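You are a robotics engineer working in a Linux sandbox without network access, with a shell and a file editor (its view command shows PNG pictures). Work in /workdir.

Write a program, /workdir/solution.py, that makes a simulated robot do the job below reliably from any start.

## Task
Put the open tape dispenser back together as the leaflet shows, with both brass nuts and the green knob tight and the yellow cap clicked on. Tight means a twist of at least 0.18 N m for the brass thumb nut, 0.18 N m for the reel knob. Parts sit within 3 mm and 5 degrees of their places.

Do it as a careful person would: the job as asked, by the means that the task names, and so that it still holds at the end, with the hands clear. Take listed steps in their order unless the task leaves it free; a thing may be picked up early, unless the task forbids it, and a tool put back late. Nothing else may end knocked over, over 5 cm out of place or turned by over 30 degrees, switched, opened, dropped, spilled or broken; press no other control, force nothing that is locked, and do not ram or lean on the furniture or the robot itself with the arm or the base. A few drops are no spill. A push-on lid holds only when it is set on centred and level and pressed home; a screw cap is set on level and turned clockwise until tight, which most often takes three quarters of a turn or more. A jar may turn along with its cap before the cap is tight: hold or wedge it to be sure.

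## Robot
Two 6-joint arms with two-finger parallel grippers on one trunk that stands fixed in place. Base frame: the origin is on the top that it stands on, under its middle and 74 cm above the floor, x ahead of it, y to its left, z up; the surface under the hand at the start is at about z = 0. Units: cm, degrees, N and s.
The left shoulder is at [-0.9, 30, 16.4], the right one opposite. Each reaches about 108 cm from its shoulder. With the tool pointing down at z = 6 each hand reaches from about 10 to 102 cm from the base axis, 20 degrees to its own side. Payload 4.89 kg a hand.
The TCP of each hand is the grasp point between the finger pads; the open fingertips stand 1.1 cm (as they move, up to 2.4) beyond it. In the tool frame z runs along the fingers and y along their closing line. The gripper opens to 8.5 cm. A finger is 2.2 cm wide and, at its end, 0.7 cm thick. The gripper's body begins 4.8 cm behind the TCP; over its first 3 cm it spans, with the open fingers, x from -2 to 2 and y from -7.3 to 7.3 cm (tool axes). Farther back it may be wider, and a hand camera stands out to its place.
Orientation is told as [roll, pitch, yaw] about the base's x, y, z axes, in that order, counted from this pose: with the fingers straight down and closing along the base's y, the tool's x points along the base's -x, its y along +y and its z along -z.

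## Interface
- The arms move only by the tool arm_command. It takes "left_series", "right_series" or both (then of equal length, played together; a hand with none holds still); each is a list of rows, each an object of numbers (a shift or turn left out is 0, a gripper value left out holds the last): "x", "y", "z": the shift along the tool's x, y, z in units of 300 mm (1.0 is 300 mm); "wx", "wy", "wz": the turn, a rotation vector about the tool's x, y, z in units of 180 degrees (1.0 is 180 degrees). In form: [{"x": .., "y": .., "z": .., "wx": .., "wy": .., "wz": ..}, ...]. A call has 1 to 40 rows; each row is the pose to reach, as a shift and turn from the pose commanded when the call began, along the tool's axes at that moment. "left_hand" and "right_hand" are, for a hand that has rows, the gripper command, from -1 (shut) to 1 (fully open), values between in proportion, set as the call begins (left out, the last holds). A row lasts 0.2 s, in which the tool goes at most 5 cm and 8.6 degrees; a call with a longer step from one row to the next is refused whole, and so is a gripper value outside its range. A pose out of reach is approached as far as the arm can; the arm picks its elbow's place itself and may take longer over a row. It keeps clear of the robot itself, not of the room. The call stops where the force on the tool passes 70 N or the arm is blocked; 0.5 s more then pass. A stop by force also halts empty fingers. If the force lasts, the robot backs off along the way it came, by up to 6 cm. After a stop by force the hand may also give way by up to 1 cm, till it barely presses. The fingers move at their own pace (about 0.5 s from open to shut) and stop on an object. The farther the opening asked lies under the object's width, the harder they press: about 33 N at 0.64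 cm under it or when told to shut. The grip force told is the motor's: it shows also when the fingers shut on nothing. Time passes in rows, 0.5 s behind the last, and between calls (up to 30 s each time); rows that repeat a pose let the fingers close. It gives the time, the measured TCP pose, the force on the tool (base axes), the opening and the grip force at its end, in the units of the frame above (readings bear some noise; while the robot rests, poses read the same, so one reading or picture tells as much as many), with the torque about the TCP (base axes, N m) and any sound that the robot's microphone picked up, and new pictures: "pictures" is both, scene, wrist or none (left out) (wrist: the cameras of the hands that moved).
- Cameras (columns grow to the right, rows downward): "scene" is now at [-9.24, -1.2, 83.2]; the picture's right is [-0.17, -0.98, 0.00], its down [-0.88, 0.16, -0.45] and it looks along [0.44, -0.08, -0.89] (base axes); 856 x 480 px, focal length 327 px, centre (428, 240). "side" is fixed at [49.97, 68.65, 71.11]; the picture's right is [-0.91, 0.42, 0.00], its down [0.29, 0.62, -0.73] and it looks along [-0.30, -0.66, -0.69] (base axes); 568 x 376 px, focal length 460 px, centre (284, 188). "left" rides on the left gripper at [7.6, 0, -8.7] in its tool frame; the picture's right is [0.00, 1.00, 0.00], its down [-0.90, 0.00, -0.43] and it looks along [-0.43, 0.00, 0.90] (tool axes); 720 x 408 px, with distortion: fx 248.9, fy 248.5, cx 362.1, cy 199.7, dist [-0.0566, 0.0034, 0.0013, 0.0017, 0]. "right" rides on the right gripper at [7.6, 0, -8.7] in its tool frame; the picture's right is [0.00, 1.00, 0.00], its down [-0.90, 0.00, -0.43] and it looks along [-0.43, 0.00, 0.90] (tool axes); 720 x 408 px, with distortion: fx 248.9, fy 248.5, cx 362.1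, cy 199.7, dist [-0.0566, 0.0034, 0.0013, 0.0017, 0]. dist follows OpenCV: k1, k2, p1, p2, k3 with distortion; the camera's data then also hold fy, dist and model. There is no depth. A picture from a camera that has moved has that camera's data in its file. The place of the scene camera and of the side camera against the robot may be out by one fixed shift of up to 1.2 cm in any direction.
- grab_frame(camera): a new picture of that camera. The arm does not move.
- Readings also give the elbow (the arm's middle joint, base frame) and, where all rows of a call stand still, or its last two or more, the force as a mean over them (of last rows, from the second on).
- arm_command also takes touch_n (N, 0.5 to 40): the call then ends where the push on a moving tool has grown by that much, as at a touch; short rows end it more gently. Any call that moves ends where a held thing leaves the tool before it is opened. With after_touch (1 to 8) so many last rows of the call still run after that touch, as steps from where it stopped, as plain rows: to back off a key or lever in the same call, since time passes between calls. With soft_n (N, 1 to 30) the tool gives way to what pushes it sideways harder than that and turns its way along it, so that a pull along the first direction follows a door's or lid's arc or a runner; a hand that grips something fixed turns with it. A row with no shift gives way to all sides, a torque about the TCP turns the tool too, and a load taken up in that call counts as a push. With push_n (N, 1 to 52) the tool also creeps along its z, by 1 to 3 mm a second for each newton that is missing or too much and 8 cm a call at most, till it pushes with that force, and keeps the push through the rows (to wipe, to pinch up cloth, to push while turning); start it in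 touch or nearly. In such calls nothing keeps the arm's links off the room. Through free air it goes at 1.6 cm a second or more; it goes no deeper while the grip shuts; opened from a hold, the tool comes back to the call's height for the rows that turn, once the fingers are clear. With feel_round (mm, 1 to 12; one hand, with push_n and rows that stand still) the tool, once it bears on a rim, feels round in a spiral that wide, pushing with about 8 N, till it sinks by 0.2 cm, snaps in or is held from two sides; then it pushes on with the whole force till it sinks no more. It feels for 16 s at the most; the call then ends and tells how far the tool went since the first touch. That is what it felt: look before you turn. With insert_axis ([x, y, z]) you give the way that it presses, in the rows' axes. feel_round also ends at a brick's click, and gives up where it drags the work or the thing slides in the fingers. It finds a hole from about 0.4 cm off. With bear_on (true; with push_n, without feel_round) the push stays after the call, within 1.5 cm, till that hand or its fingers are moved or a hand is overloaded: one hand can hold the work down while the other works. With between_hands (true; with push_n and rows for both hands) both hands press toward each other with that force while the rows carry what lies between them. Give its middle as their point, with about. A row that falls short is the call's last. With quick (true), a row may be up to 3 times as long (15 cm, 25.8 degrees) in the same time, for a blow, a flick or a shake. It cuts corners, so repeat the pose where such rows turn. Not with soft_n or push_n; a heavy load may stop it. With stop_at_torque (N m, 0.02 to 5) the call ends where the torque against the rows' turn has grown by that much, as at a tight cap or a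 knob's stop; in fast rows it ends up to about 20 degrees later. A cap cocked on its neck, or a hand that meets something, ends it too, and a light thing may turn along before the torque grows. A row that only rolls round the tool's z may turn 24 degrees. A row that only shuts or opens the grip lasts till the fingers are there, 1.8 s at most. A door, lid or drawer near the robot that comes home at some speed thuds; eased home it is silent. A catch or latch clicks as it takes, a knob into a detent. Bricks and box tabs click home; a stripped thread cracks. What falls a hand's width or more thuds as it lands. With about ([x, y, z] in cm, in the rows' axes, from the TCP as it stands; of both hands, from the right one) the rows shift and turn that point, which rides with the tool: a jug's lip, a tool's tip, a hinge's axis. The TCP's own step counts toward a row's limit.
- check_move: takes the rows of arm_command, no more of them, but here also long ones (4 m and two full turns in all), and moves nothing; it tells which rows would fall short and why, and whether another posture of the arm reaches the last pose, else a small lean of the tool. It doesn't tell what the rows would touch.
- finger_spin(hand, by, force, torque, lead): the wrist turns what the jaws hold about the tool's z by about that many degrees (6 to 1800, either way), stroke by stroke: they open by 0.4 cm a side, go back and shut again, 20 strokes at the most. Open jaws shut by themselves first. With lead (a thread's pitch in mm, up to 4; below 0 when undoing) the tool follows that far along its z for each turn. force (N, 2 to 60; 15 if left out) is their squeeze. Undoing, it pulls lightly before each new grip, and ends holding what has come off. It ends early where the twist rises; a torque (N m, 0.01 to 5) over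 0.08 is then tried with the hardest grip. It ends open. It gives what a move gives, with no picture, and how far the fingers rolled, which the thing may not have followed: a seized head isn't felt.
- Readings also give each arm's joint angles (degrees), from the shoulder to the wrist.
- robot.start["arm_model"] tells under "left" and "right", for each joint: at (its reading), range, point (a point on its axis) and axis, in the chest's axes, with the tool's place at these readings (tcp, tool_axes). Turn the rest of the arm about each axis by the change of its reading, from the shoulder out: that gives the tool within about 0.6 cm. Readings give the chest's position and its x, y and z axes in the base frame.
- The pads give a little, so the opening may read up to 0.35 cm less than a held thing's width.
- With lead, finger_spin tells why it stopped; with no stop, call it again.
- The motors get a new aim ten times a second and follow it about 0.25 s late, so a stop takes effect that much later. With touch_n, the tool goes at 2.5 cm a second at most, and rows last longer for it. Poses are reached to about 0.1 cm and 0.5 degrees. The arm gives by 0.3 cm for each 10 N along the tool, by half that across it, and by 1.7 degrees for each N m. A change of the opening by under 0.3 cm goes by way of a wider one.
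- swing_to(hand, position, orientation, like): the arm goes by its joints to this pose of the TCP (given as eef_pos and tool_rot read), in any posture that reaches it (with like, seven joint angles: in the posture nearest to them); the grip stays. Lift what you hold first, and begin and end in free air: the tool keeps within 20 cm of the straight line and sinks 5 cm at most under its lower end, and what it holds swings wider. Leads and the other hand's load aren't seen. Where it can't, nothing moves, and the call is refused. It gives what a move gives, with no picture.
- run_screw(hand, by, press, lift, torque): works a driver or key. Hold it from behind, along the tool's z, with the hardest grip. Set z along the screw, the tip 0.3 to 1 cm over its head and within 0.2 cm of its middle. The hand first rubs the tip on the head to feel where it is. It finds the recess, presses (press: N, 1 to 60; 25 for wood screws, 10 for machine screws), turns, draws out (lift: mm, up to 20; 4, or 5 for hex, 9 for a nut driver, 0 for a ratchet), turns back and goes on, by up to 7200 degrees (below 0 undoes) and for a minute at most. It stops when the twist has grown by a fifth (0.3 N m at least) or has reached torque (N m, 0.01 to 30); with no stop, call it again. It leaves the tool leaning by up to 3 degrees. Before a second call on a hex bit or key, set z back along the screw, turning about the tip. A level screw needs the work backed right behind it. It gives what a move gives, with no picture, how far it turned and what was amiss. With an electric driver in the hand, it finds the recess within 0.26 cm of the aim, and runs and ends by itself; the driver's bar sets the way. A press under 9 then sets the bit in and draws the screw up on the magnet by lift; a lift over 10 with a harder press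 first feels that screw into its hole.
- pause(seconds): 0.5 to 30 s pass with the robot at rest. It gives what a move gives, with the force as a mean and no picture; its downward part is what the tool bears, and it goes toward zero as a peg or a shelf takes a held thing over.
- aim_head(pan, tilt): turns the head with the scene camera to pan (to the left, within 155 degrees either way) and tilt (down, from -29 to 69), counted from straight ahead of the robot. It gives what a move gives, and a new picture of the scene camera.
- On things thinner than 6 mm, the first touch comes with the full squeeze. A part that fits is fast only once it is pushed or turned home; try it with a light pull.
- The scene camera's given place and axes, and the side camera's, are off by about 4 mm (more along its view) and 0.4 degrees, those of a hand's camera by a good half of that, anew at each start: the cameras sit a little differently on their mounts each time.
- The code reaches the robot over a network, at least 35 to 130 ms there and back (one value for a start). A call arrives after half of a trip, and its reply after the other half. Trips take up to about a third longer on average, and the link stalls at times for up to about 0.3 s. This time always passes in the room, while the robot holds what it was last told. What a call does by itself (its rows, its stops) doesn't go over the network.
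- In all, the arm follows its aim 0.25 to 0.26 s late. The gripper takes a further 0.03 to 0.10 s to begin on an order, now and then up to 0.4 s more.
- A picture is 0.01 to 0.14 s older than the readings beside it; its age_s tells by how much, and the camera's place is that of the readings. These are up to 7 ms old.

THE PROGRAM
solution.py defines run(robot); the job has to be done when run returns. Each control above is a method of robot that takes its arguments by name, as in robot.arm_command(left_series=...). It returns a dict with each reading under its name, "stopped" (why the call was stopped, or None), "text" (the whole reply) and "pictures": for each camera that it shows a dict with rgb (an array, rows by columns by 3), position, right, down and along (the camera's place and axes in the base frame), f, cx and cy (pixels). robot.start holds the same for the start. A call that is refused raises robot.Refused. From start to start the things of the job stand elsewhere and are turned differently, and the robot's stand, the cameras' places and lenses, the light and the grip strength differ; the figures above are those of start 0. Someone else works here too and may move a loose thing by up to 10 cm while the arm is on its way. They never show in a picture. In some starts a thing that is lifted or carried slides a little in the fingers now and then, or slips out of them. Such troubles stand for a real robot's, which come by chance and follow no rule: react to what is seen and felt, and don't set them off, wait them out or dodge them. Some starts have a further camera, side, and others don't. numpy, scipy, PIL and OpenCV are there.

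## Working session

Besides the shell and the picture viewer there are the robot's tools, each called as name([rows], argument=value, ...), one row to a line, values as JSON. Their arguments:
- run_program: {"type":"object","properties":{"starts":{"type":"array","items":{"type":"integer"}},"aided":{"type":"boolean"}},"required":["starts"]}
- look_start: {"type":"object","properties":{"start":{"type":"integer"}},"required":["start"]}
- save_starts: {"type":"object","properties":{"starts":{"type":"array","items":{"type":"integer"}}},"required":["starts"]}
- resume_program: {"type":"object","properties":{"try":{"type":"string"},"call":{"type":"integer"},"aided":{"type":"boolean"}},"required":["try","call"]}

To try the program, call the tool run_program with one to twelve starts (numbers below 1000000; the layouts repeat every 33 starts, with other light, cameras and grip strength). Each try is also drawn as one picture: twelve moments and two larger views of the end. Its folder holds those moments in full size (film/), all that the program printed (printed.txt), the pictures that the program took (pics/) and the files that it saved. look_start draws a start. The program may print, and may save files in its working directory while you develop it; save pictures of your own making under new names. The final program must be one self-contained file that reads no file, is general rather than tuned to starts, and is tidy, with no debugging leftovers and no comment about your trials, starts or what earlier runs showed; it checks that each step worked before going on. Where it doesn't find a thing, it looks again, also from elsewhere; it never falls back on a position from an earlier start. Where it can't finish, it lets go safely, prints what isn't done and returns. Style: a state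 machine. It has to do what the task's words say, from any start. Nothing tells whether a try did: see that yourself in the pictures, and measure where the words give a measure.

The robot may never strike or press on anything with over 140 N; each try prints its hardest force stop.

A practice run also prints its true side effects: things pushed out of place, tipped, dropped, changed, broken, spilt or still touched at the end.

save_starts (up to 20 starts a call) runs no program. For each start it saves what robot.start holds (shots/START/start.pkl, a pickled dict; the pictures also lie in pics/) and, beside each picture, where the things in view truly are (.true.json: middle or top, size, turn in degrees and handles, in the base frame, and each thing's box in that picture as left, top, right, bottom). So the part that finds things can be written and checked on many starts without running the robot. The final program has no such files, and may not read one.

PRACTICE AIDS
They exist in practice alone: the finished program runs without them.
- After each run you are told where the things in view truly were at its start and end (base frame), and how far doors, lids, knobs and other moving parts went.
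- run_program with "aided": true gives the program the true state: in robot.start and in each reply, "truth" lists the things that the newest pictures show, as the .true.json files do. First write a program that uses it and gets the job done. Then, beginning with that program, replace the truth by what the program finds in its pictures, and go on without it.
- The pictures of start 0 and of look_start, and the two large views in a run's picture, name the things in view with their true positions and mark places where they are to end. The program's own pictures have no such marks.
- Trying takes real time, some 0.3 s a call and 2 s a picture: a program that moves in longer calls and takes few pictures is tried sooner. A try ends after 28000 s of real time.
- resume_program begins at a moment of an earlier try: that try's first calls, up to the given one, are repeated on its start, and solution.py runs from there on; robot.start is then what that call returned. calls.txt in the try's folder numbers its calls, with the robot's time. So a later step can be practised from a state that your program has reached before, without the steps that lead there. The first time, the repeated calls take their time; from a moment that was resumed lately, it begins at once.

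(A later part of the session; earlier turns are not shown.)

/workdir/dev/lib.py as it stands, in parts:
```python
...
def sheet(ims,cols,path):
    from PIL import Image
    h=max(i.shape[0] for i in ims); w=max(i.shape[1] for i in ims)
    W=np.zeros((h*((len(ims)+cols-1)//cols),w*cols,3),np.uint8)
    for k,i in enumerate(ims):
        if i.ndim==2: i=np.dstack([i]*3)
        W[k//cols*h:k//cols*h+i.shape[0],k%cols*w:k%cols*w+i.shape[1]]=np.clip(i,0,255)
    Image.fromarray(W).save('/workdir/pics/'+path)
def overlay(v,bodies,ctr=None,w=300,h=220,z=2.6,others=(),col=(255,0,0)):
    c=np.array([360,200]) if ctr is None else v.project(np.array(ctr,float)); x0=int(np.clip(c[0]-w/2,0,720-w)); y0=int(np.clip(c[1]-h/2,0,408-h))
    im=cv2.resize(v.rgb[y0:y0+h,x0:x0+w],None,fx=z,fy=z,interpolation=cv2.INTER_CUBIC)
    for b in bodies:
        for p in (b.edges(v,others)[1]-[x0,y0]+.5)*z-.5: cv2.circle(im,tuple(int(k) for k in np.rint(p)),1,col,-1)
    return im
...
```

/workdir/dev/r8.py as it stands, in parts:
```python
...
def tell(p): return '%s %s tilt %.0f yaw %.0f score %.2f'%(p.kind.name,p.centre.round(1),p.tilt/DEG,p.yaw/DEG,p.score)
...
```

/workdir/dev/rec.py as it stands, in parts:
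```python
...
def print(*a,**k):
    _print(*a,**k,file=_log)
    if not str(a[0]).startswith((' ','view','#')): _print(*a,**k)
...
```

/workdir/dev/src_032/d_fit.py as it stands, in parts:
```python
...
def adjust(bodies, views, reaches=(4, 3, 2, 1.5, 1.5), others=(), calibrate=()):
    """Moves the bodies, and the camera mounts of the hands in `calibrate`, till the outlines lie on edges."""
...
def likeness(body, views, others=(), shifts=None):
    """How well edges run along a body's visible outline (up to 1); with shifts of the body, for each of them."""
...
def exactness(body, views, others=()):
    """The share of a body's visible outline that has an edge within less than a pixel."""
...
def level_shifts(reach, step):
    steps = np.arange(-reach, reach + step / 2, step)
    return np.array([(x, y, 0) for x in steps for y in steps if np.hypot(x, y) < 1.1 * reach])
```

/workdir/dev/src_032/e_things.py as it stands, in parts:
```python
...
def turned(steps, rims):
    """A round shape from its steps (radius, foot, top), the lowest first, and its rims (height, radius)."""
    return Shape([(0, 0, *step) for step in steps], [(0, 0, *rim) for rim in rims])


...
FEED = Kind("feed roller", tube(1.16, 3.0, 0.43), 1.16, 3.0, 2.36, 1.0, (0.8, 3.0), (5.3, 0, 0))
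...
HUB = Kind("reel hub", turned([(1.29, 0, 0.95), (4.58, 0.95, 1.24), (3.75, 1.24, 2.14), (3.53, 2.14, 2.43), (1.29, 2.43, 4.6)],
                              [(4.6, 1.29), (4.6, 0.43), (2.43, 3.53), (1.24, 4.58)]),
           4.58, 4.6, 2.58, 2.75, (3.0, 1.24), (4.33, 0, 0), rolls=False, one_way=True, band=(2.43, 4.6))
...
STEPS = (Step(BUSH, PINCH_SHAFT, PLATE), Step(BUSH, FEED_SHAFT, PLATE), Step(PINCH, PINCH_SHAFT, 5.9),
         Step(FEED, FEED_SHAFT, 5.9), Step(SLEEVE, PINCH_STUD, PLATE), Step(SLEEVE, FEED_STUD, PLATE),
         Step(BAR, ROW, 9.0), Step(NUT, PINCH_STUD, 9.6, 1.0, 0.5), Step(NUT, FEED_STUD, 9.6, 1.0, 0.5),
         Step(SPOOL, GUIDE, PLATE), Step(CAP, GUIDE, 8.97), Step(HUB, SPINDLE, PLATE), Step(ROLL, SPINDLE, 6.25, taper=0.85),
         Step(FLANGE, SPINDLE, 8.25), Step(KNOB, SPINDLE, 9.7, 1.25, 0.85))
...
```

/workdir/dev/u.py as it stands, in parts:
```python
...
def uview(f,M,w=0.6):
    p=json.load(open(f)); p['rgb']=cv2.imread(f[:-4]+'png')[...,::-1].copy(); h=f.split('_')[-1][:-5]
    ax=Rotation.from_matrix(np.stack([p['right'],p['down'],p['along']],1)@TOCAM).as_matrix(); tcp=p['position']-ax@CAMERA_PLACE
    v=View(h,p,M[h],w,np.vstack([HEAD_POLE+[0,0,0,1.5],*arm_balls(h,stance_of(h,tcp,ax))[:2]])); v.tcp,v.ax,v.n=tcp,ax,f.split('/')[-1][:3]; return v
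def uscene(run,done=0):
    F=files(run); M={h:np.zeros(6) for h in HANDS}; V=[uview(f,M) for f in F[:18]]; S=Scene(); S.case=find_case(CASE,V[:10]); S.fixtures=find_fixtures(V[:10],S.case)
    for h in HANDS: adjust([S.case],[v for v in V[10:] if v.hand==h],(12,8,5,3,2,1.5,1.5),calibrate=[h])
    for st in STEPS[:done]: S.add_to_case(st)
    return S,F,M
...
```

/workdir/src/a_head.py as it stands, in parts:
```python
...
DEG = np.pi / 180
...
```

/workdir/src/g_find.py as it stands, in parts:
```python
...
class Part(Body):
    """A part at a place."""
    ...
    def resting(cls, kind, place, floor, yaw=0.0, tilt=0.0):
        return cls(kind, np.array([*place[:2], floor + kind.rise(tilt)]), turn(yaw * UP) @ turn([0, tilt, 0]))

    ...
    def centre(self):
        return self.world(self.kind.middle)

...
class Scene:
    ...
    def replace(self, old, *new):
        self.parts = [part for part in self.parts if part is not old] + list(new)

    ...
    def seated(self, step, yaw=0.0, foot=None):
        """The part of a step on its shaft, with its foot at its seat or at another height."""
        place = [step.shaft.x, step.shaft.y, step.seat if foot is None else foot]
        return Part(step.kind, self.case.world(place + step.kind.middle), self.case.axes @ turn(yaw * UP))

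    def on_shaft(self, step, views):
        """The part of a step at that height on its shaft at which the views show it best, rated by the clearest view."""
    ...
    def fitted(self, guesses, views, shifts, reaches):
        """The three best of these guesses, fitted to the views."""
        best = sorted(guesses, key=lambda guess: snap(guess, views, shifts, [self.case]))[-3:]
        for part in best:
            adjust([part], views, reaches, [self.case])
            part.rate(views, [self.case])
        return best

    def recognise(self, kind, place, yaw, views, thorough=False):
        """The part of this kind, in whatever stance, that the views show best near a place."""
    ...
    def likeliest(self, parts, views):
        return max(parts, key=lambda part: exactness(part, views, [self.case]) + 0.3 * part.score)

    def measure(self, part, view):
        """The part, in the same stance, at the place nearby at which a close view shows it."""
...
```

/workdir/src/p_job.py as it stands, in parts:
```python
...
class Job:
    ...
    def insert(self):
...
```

View /workdir/pics/a.png

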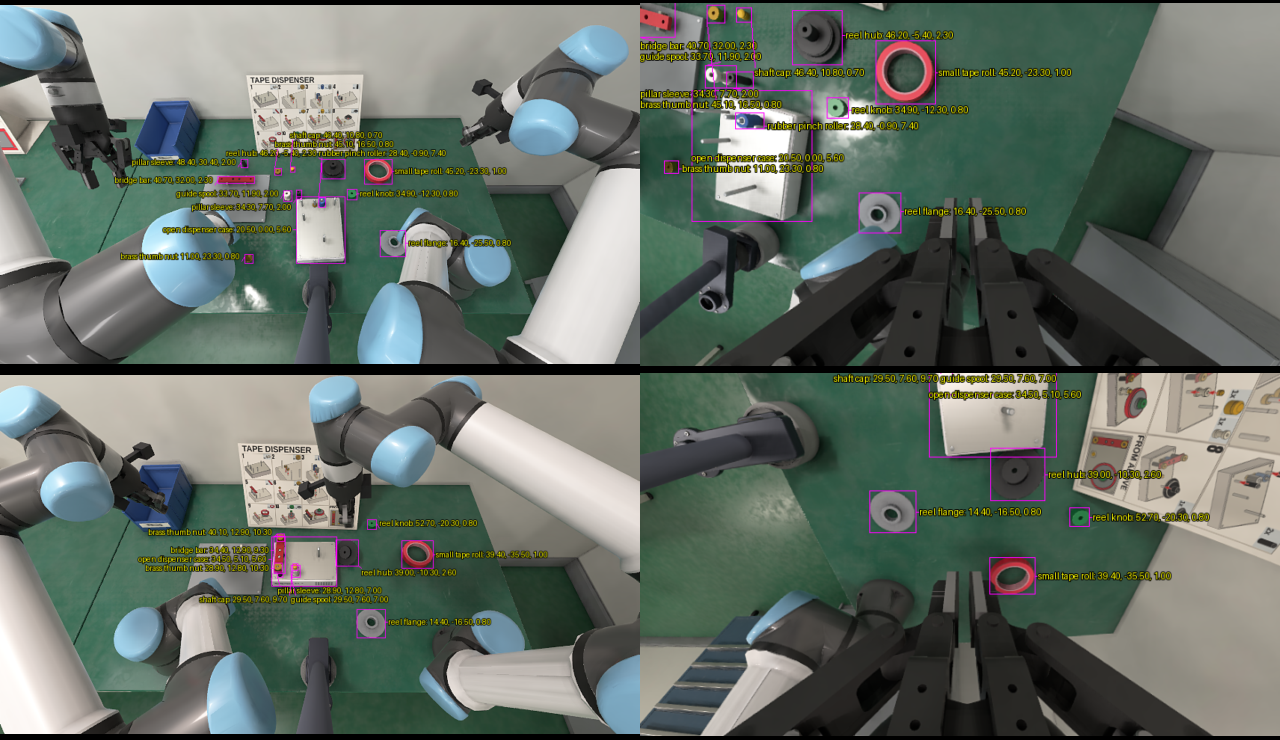

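```bash
cd /workdir && cat > dev/u1.py <<'E'
import sys; sys.path.insert(0,'/workdir/dev')
from u import *
ims=[]
S,F,M=uscene('032_start104',3); p=Part(FEED,np.array([17.7,45.1,1.5]))
for i in range(34,40):
    v=uview(F[i],M,5.3 if i in (34,39) else .6); ims.append(lib.overlay(v,[p],p.centre,130,130,2)); q=S.measure(p,v); print(i,tell(q),round(likeness(q,[v]),2))
print(tell(S.recognise(FEED,p.centre[:2],0,[uview(F[i],M) for i in range(35,39)],True)))
S,F,M=uscene('032_start108',12); V=[uview(F[i],M,3 if i==75 else .6) for i in range(75,80)]; adjust([S.case],V,others=[S.seated(STEPS[12])])
for vs in (V[:1],V): q=S.on_shaft(STEPS[12],vs); print(tell(q),q.origin[2])
for v in V+V[:1]: ims.append(lib.overlay(v,[q],q.centre,220,220,260/220))
S,F,M=uscene('032_start115',11)
for i in (80,82,83,89,90,91): ims.append(lib.overlay(uview(F[i],M),[],[39,-10.3,2.6],130,130,2))
lib.sheet(ims,6,'a.png')
E
python dev/u1.py
```

```text
34 feed roller [18.  45.   1.5] tilt 0 yaw -0 score -0.20 0.2
35 feed roller [17.7 45.2  1.5] tilt 0 yaw -0 score 0.62 0.63
36 feed roller [17.7 45.2  1.5] tilt 0 yaw -0 score 0.70 0.71
37 feed roller [17.7 45.2  1.5] tilt 0 yaw -0 score 0.75 0.75
38 feed roller [17.8 45.1  1.5] tilt 0 yaw -0 score 0.73 0.75
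39 feed roller [17.9 44.8  1.5] tilt 0 yaw -0 score -0.27 0.13
feed roller [17.7 45.2  1.5] tilt 0 yaw -0 score 0.74
tape roll [23.8  2.8  7.7] tilt 8 yaw 120 score 0.89 6.756555227959138
tape roll [24.   2.7  7.4] tilt 0 yaw 93 score 0.69 6.4499999999999975
```

View /workdir/pics/a.png

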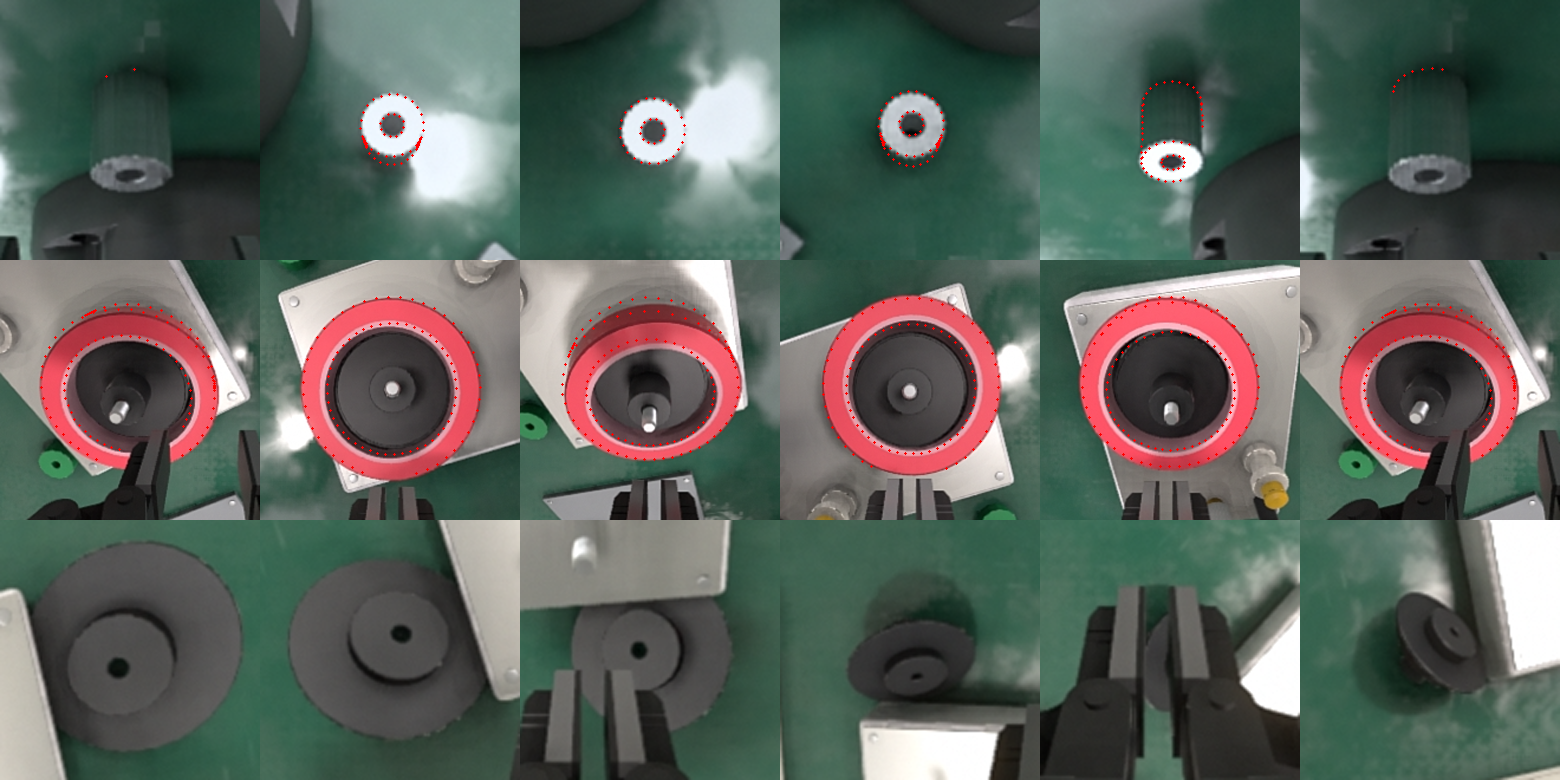

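```bash
cd /workdir && cat dev/q1.py | head -40; cat > dev/u1.py <<'E'
import sys; sys.path.insert(0,'/workdir/dev')
from u import *
ims=[]
S,F,M=uscene('032_start115',11); V=[uview(F[i],M) for i in (80,81,82,83,89,91,94,96)]
adjust([S.case],V[:4])
res=[]
for r in (1.8,1.9,2.0,2.1,2.2):
    sh=turned([(r, 0, 0.95), (4.58, 0.95, 1.24), (3.75, 1.24, 2.14), (3.53, 2.14, 2.43), (1.29, 2.43, 4.6)],[(4.6, 1.29), (4.6, 0.43), (2.43, 3.53), (1.24, 4.58),(0,r),(0,.43),(.95,4.58)])
    import dataclasses; K=dataclasses.replace(HUB,shape=sh)
    G=[Part.resting(K,np.array([39,-10.3]),0,y*DEG,135*DEG) for y in range(0,360,15)]
    q=S.likeliest(S.fitted(G,V,level_shifts(1.2,.3),(5,4,2.5,1.5,1.5)),V); print(r,tell(q),exactness(q,V,[S.case]).round(2),likeness(q,V,[S.case]).round(2)); res.append(q)
q=max(res,key=lambda q:exactness(q,V,[S.case]))
lib.sheet([lib.overlay(v,[q],q.centre,140,140,1.8,[S.case]) for v in (V[0],V[2],V[3],V[4],V[5])],5,'a.png')
E
python dev/u1.py
```

```text
import sys; sys.path[:0]=['/workdir/dev','/workdir']
import lib,truthlib,time,json,glob
lib.load(globals(),'o')
KINDS={lib.short(s.kind):s.kind for s in STEPS}
def truth_scene(s):
    T=truthlib.things(s); U=[]
    for t in T:
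        if not any(u['name']==t['name'] and np.linalg.norm(np.subtract(u['centre'],t['centre']))<.5 for u in U): U.append(t)
    c=[t for t in U if 'case' in t['name']][0]; bar=[t for t in U if 'bar' in t['name']][0]; lf=[t for t in U if 'leaflet' in t['name']]
    case=Body(CASE,[*c['centre'][:2],0],turn(c['yaw']*DEG*UP)); A=turn(bar['yaw']*DEG*UP)
    fx=[Body(TRAY,np.array([*bar['centre'][:2],0])-6.8*A[:,0],A),Body(LEAFLET,[45 if s==19 else 53,lf[0]['centre'][1] if lf else 0,0])]
    S=Scene(); S.case,S.fixtures=case,fx
    for t in U:
        k=lib.kind_of(t['name'])
        if k in KINDS and abs(t['centre'][1])<64:
            yaw=t['yaw']*DEG
            if t['tilt']>5: yaw+=LY
            S.parts.append(Part(KINDS[k],np.array(t['centre'],float),turn(yaw*UP)@turn([0,t['tilt']*DEG*(t['tilt']>5),0])))
    return S,lf
LY=0
if __name__=='__main__':
  for s in map(int,sys.argv[1:]):
    S=truth_scene(s)[0] if s<33 else lib.scene(globals(),'023_start%d'%s)[0]; P=Planner(S); out=[]; t0=time.time()
    for st in STEPS:
        c=[p for p in S.parts if p.kind is st.kind]
        if not c: out.append('NOTRUTH '+lib.short(st.kind)); S.add_to_case(st); continue
        p=c[0]; g=P.straight_grip(p,st)
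        if g is None:
            g=P.any_grip(p)
            if g is None: out.append(('FAIL',lib.short(p.kind),p.centre))
            else:
                pose=g.pose(p); r=P.resting_place(g,p)
                out.append((lib.short(p.kind),p.centre.round(),round(p.tilt/DEG),g.hand[0],'t',round(np.arcsin(-pose[1][2,0])/DEG),round(g.resting_tilts()[0]/DEG),round(g.resting_tilts()[1]/DEG),"g%.1f"%robot_gap(g.hand,stance_of(g.hand,*pose)),None if r is None else r[0].round()))
        elif 0 and g.opening<p.kind.width+1: out.append(('narrow',lib.short(p.kind)))
        S.parts.remove(p); S.add_to_case(st)
    print(s,round(time.time()-t0),str(out).replace('array','').replace("'",''),flush=True)
1.8 reel hub [ 39.1 -10.3   2.3] tilt 136 yaw -58 score 0.38 0.29 0.38
1.9 reel hub [ 39.1 -10.3   2.3] tilt 136 yaw -58 score 0.40 0.29 0.4
2.0 reel hub [ 39.1 -10.1   2.4] tilt 138 yaw -49 score 0.49 0.31 0.49
2.1 reel hub [ 39.1 -10.2   2.4] tilt 137 yaw -49 score 0.59 0.43 0.59
2.2 reel hub [ 39.1 -10.3   2.4] tilt 135 yaw -58 score 0.59 0.46 0.59
```

View /workdir/pics/a.png

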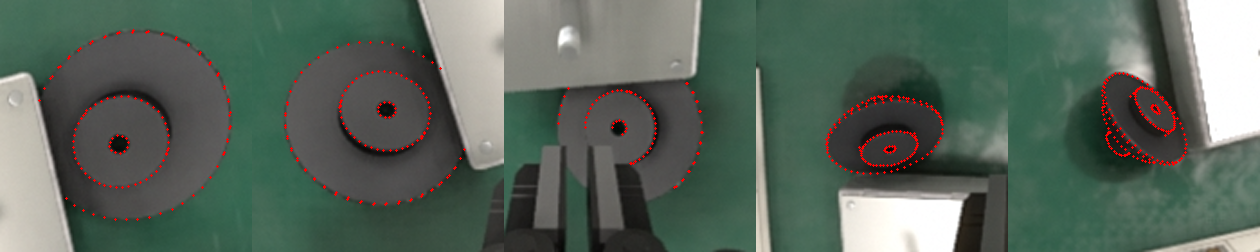

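```bash
cd /workdir && wc -l src/* && cat src/a_head.py src/b_body.py src/c_view.py
```

```text
   39 src/a_head.py
  119 src/b_body.py
   95 src/c_view.py
  201 src/d_fit.py
  119 src/e_things.py
   51 src/f_plan.py
  271 src/g_find.py
  100 src/m_rig.py
  126 src/n_motion.py
  175 src/o_plan.py
  411 src/p_job.py
 1707 total
"""Reassembles the open tape dispenser with two arms and their hand cameras.

Lengths are in cm, forces in N, and angles in radians unless a name says degrees.
"""
import contextlib
import copy
import functools
import itertools
import re
from collections import Counter
from dataclasses import dataclass
from enum import Enum, auto

import cv2
import numpy as np
from scipy import ndimage
from scipy.spatial.distance import cdist
from scipy.spatial.transform import Rotation

UP = np.array([0.0, 0.0, 1.0])
DEG = np.pi / 180


def unit(v):
    return v / np.maximum(np.linalg.norm(v, axis=-1, keepdims=True), 1e-9)


def turn(rotvec):
    return Rotation.from_rotvec(rotvec).as_matrix()


def angle_between(a, b):
    return Rotation.from_matrix(a.T @ b).magnitude()


def heading(angle):
    return np.array([np.cos(angle), np.sin(angle), 0 * angle]).T


# ---------------------------------------------------------------- the robot's shape

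HANDS = ("left", "right")
MIRROR = {"left": np.array([1.0, 1, 1]), "right": np.array([1.0, -1, 1])}
POINTING_DOWN = np.diag([-1.0, 1, -1])
SHOULDER = np.array([6.0, 42.0, 16.4])
UPPER_ARM, FOREARM, WRIST_OFFSET, WRIST_LINK, WRIST_TO_TCP = 42.5, 39.2, 13.35, 10.0, 24.2
FULL_OPENING = 8.5
CAMERA_PLACE = np.array([7.6, 0.0, -8.7])


def other(hand):
    return HANDS[1 - HANDS.index(hand)]


def tool_axes(yaw, tilt=0.0):
    """Tool axes; a positive tilt leans the fingers away from the camera's side."""
    return turn(yaw * UP) @ turn([0, -tilt, 0]) @ POINTING_DOWN


def fingertip(opening):
    """How far the fingertips stand beyond the TCP."""
    return np.sqrt(5.75 ** 2 - (opening / 2 - 0.57) ** 2) - 3.3


def stance_of(hand, tcp, axes):
    """Arm coordinates of a pose: azimuth, reach and height of the wrist, and three wrist angles."""
    x, z = axes[:, 0] * MIRROR[hand], axes[:, 2] * MIRROR[hand]
    wrist = tcp * MIRROR[hand] - WRIST_TO_TCP * z - SHOULDER
    reach = np.sqrt(max(wrist[0] ** 2 + wrist[1] ** 2 - WRIST_OFFSET ** 2, 1.0))
    azimuth = np.arctan2(wrist[1], wrist[0]) + np.arctan2(WRIST_OFFSET, reach)
    ahead, aside = heading(azimuth), heading(azimuth + np.pi / 2)
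    pitch = np.pi / 2 - np.arctan2(z @ ahead, -z[2])
    link = np.sin(pitch) * ahead + np.cos(pitch) * UP
    roll = np.arctan2(np.cross(z, link) @ x, -link @ x)
    return np.array([azimuth, reach, wrist[2], pitch, np.arcsin(np.clip(z @ aside, -1, 1)), roll])


def pose_of(hand, stance):
    azimuth, reach, height, pitch, lean, roll = stance
    ahead, aside = heading(azimuth), heading(azimuth + np.pi / 2)
    link = np.sin(pitch) * ahead + np.cos(pitch) * UP
    z = np.cos(lean) * (np.cos(pitch) * ahead - np.sin(pitch) * UP) + np.sin(lean) * aside
    x = np.sin(roll) * np.cross(z, link) - np.cos(roll) * link
    tcp = SHOULDER + reach * ahead - WRIST_OFFSET * aside + height * UP + WRIST_TO_TCP * z
    x, z = x * MIRROR[hand], z * MIRROR[hand]
    return tcp * MIRROR[hand], np.stack([x, np.cross(z, x), z], 1)


def arm_bend(stance):
    """Shoulder and elbow angles of a stance."""
    _, reach, height, pitch = stance[:4]
    out, up = reach - WRIST_LINK * np.sin(pitch), height - WRIST_LINK * np.cos(pitch)
    cosine = (out ** 2 + up ** 2 - UPPER_ARM ** 2 - FOREARM ** 2) / (2 * UPPER_ARM * FOREARM)
    elbow = np.arccos(np.clip(cosine, -1, 1))
    return np.arctan2(out, up) - np.arctan2(FOREARM * np.sin(elbow), UPPER_ARM + FOREARM * np.cos(elbow)), elbow


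def in_range(stance):
    shoulder, elbow = arm_bend(stance)
    return (22 * DEG < elbow < 155 * DEG and shoulder > -85 * DEG and abs(stance[0]) < 165 * DEG
            and abs(stance[4]) < 62 * DEG and abs(stance[5]) < 168 * DEG)


def rod(a, b, radius, count):
    """A row of balls (x, y, z, radius) from a to b."""
    a, b = np.array([[*a, radius], [*b, radius]])
    return a + (b - a) * (np.arange(count) / (count - 1))[:, None]


HAND_BALLS = np.array([[0, 0, 0.8, 1.7], [0, 1.8, -2, 2.2], [0, -1.8, -2, 2.2], [0, 3.8, -5.5, 2.8],
                       [0, -3.8, -5.5, 2.8], [0, 0, -9, 4.6], [0, 0, -14, 4.2], [0, 0, -19, 4.0],
                       [8.0, 0, -9.8, 3.0], [-4.2, 0, -8.8, 2.4]])
HEAD_POLE = np.vstack([[[0, 0, 1.5, 3.4], [0, 0, 4.6, 3.4]], rod([-9, 0, 9], [-1, 0, 9], 2.5, 4),
                       rod([-2, 0, 10], [-19, 0, 85], 1.6, 26)])


def arm_balls(hand, stance):
    """Balls that cover an arm, in three groups: foot and upper arm, forearm, wrist and hand."""
    azimuth, reach, height, pitch = stance[:4]
    ahead, aside = heading(azimuth), heading(azimuth + np.pi / 2)
    shoulder = arm_bend(stance)[0]
    elbow = SHOULDER + UPPER_ARM * (np.sin(shoulder) * ahead + np.cos(shoulder) * UP)
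    wrist = SHOULDER + reach * ahead + height * UP
    knuckle = wrist - WRIST_LINK * (np.sin(pitch) * ahead + np.cos(pitch) * UP)
    upper = np.vstack([[[*SHOULDER[:2], 0, 7.8]], rod(SHOULDER - 11 * UP, SHOULDER + 2 * UP, 6.4, 4),
                       rod(SHOULDER - 5 * aside, SHOULDER - 15.5 * aside, 6.6, 4),
                       rod(SHOULDER - 13.8 * aside, elbow - 13.8 * aside, 5.4, 10),
                       rod(elbow - 15.5 * aside, elbow - 2 * aside, 6.6, 4)])
    fore = np.vstack([rod(elbow - 0.7 * aside, knuckle - 0.7 * aside, 4.4, 10),
                      rod(knuckle + 2 * aside, knuckle - 9 * aside, 4.4, 4)])
    lower = rod(knuckle - WRIST_OFFSET * aside, wrist - WRIST_OFFSET * aside, 4.6, 3)
    for group in (upper, fore, lower):
        group[:, :3] *= MIRROR[hand]
    tcp, axes = pose_of(hand, stance)
    gripper = np.column_stack([tcp + HAND_BALLS[:, :3] @ axes.T, HAND_BALLS[:, 3]])
    return upper, fore, np.vstack([lower, gripper])


def gap(a, b):
    """The least distance between two sets of balls."""
    return (cdist(a[:, :3], b[:, :3]) - a[:, 3:] - b[:, 3]).min()


def gripper_boxes(opening):
    """Boxes (low corner, high corner) in tool axes that cover the fingers, then the rest of the hand."""
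    inner, tip = opening / 2, fingertip(opening)
    finger = [([-1.1, inner, tip - 3.8], [1.1, inner + 0.75, tip]),
              ([-1.1, inner, tip - 3.8], [1.1, inner + 1.1, tip - 1.7]),
              ([-1.3, inner, tip - 4.5], [1.3, inner + 1.9, tip - 3.3]),
              ([-1.3, inner, tip - 6.0], [1.3, inner + 3.1, tip - 4.0]),
              ([-2.0, inner, tip - 6.0], [2.0, inner + 1.4, tip - 3.9]),
              ([-2.0, min(inner, 2.0), -9.3], [2.0, max(6.3, inner + 3.1), tip - 6.0])]
    boxes = finger + [([lo[0], -hi[1], lo[2]], [hi[0], -lo[1], hi[2]]) for lo, hi in finger]
    boxes += [([-3.8, -3.8, -20], [3.8, 3.8, -6.3]), ([-5.8, -2.2, -11], [-3.8, 2.2, -6.8]),
              ([3.8, -2.2, -12.5], [10.2, 2.2, -7.6])]
    return np.array(boxes, float)


# ---------------------------------------------------------------- pictures

def edge_directions(colour):
    """For each pixel the doubled angle of its edge's normal, as a vector that is longer where it is distinct."""
    across, down = (cv2.Sobel(colour, cv2.CV_32F, *order, scale=1 / 8) for order in ((1, 0), (0, 1)))
    doubled = np.stack([(across ** 2 - down ** 2).sum(2), 2 * (across * down).sum(2)], -1)
    floor = 5.0 ** 2 + (0.03 * colour.sum(2)) ** 2 / 3
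    return doubled / ((across ** 2 + down ** 2).sum(2) + floor)[..., None]


def doubled_angle(normals):
    return np.stack([normals[..., 0] ** 2 - normals[..., 1] ** 2, 2 * normals[..., 0] * normals[..., 1]], -1)


class View:
    """One picture of a hand camera. `mount` is that camera's shared correction: shift and turn."""

    def __init__(self, hand, picture, mount, opening, robot_balls):
        self.hand, self.mount, self.rgb = hand, mount, picture["rgb"]
        self.given_place = np.array(picture["position"], float)
        axes = np.stack([picture["right"], picture["down"], picture["along"]], 1)
        self.given_axes = Rotation.from_matrix(axes).as_matrix()
        self.focal = np.array([picture["f"], picture.get("fy", picture["f"])])
        self.centre = np.array([picture["cx"], picture["cy"]])
        self.dist = np.array(picture.get("dist", np.zeros(5)))
        self.size = np.array(self.rgb.shape[1::-1])
        self.colour = cv2.GaussianBlur(self.rgb.astype(np.float32), (0, 0), 0.6)
        self.clear = self._unblocked(opening, robot_balls)
        self.grain = edge_directions(self.colour) * self.clear[..., None]

    def unmasked(self):
        """The same view with nothing left out, for what lies between the fingers."""
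        whole = copy.copy(self)
        whole.clear, whole.grain = np.ones_like(self.clear), edge_directions(self.colour)
        whole.clear[[0, -1]] = whole.clear[:, [0, -1]] = False
        return whole

    def frame(self):
        return self.given_place + self.given_axes @ self.mount[:3], self.given_axes @ turn(self.mount[3:])

    @property
    def place(self):
        return self.frame()[0]

    def _pixels(self, local):
        depth = np.maximum(local[..., 2], 0.5)
        x, y = local[..., 0] / depth, local[..., 1] / depth
        k1, k2, p1, p2, k3 = self.dist
        r2 = np.minimum(x * x + y * y, 6.0)
        radial = 1 + r2 * (k1 + r2 * (k2 + r2 * k3))
        bent = np.stack([x * radial + 2 * p1 * x * y + p2 * (r2 + 2 * x * x),
                         y * radial + 2 * p2 * x * y + p1 * (r2 + 2 * y * y)], -1)
        return np.where(local[..., 2:] > 0.5, bent * self.focal + self.centre, -1000.0)

    def project(self, points):
        place, axes = self.frame()
        return self._pixels((points - place) @ axes)

    def rays(self, pixels):
        matrix = np.array([[self.focal[0], 0, self.centre[0]], [0, self.focal[1], self.centre[1]], [0, 0, 1]])
        flat = cv2.undistortPointsIter(np.array(pixels, float).reshape(-1, 1, 2), matrix, self.dist, None, None,
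                                       (cv2.TERM_CRITERIA_COUNT, 20, 0))[:, 0]
        return unit(np.column_stack([flat, np.ones(len(flat))])) @ self.frame()[1].T

    def _unblocked(self, opening, robot_balls):
        """Mask of the pixels that neither the gripper nor an arm covers."""
        blocked = np.zeros(self.rgb.shape[:2], np.uint8)
        to_camera = np.array([[0, 1, 0], [-0.903, 0, -0.43], [-0.43, 0, 0.903]])
        corners = np.indices((2, 2, 2)).reshape(3, -1).T
        for low, high in gripper_boxes(opening)[:-2]:
            low[2] = max(low[2], -9.0)
            local = (low + corners * (high - low) - CAMERA_PLACE) @ to_camera.T
            cv2.fillConvexPoly(blocked, cv2.convexHull(self._pixels(local).astype(np.int32)), 1)
        blocked = cv2.dilate(blocked, np.ones((13, 13), np.uint8))
        coarse = np.stack(np.meshgrid(np.arange(2, self.size[0], 4), np.arange(2, self.size[1], 4)), -1)
        offsets = robot_balls[:, :3] - self.given_place
        along = self.rays(coarse) @ offsets.T
        hit = ((along > 0) & ((offsets ** 2).sum(1) - along ** 2 < (robot_balls[:, 3] + 0.3) ** 2)).any(1)
        blocked |= cv2.resize(hit.reshape(coarse.shape[:2]).astype(np.uint8), tuple(self.size))
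        blocked[:3] = blocked[-3:] = blocked[:, :3] = blocked[:, -3:] = 1
        return blocked == 0

    def sees(self, pixels):
        column, row = np.moveaxis(np.clip(np.rint(pixels), 0, self.size - 1).astype(int), -1, 0)
        return self.clear[row, column]

    def sample(self, pixels, image=None):
        """Interpolated values of an image (the colours, if none is given) at these pixels."""
        image = self.colour if image is None else image
        flat = pixels.astype(np.float32).reshape(-1, 2)
        padded = np.vstack([flat, np.zeros((-len(flat) % 256, 2), np.float32)]).reshape(-1, 256, 2)
        values = cv2.remap(image, padded, None, cv2.INTER_LINEAR, borderMode=cv2.BORDER_REPLICATE)
        return values.reshape(-1, *image.shape[2:])[:len(flat)].reshape(*pixels.shape[:-1], *image.shape[2:])
```

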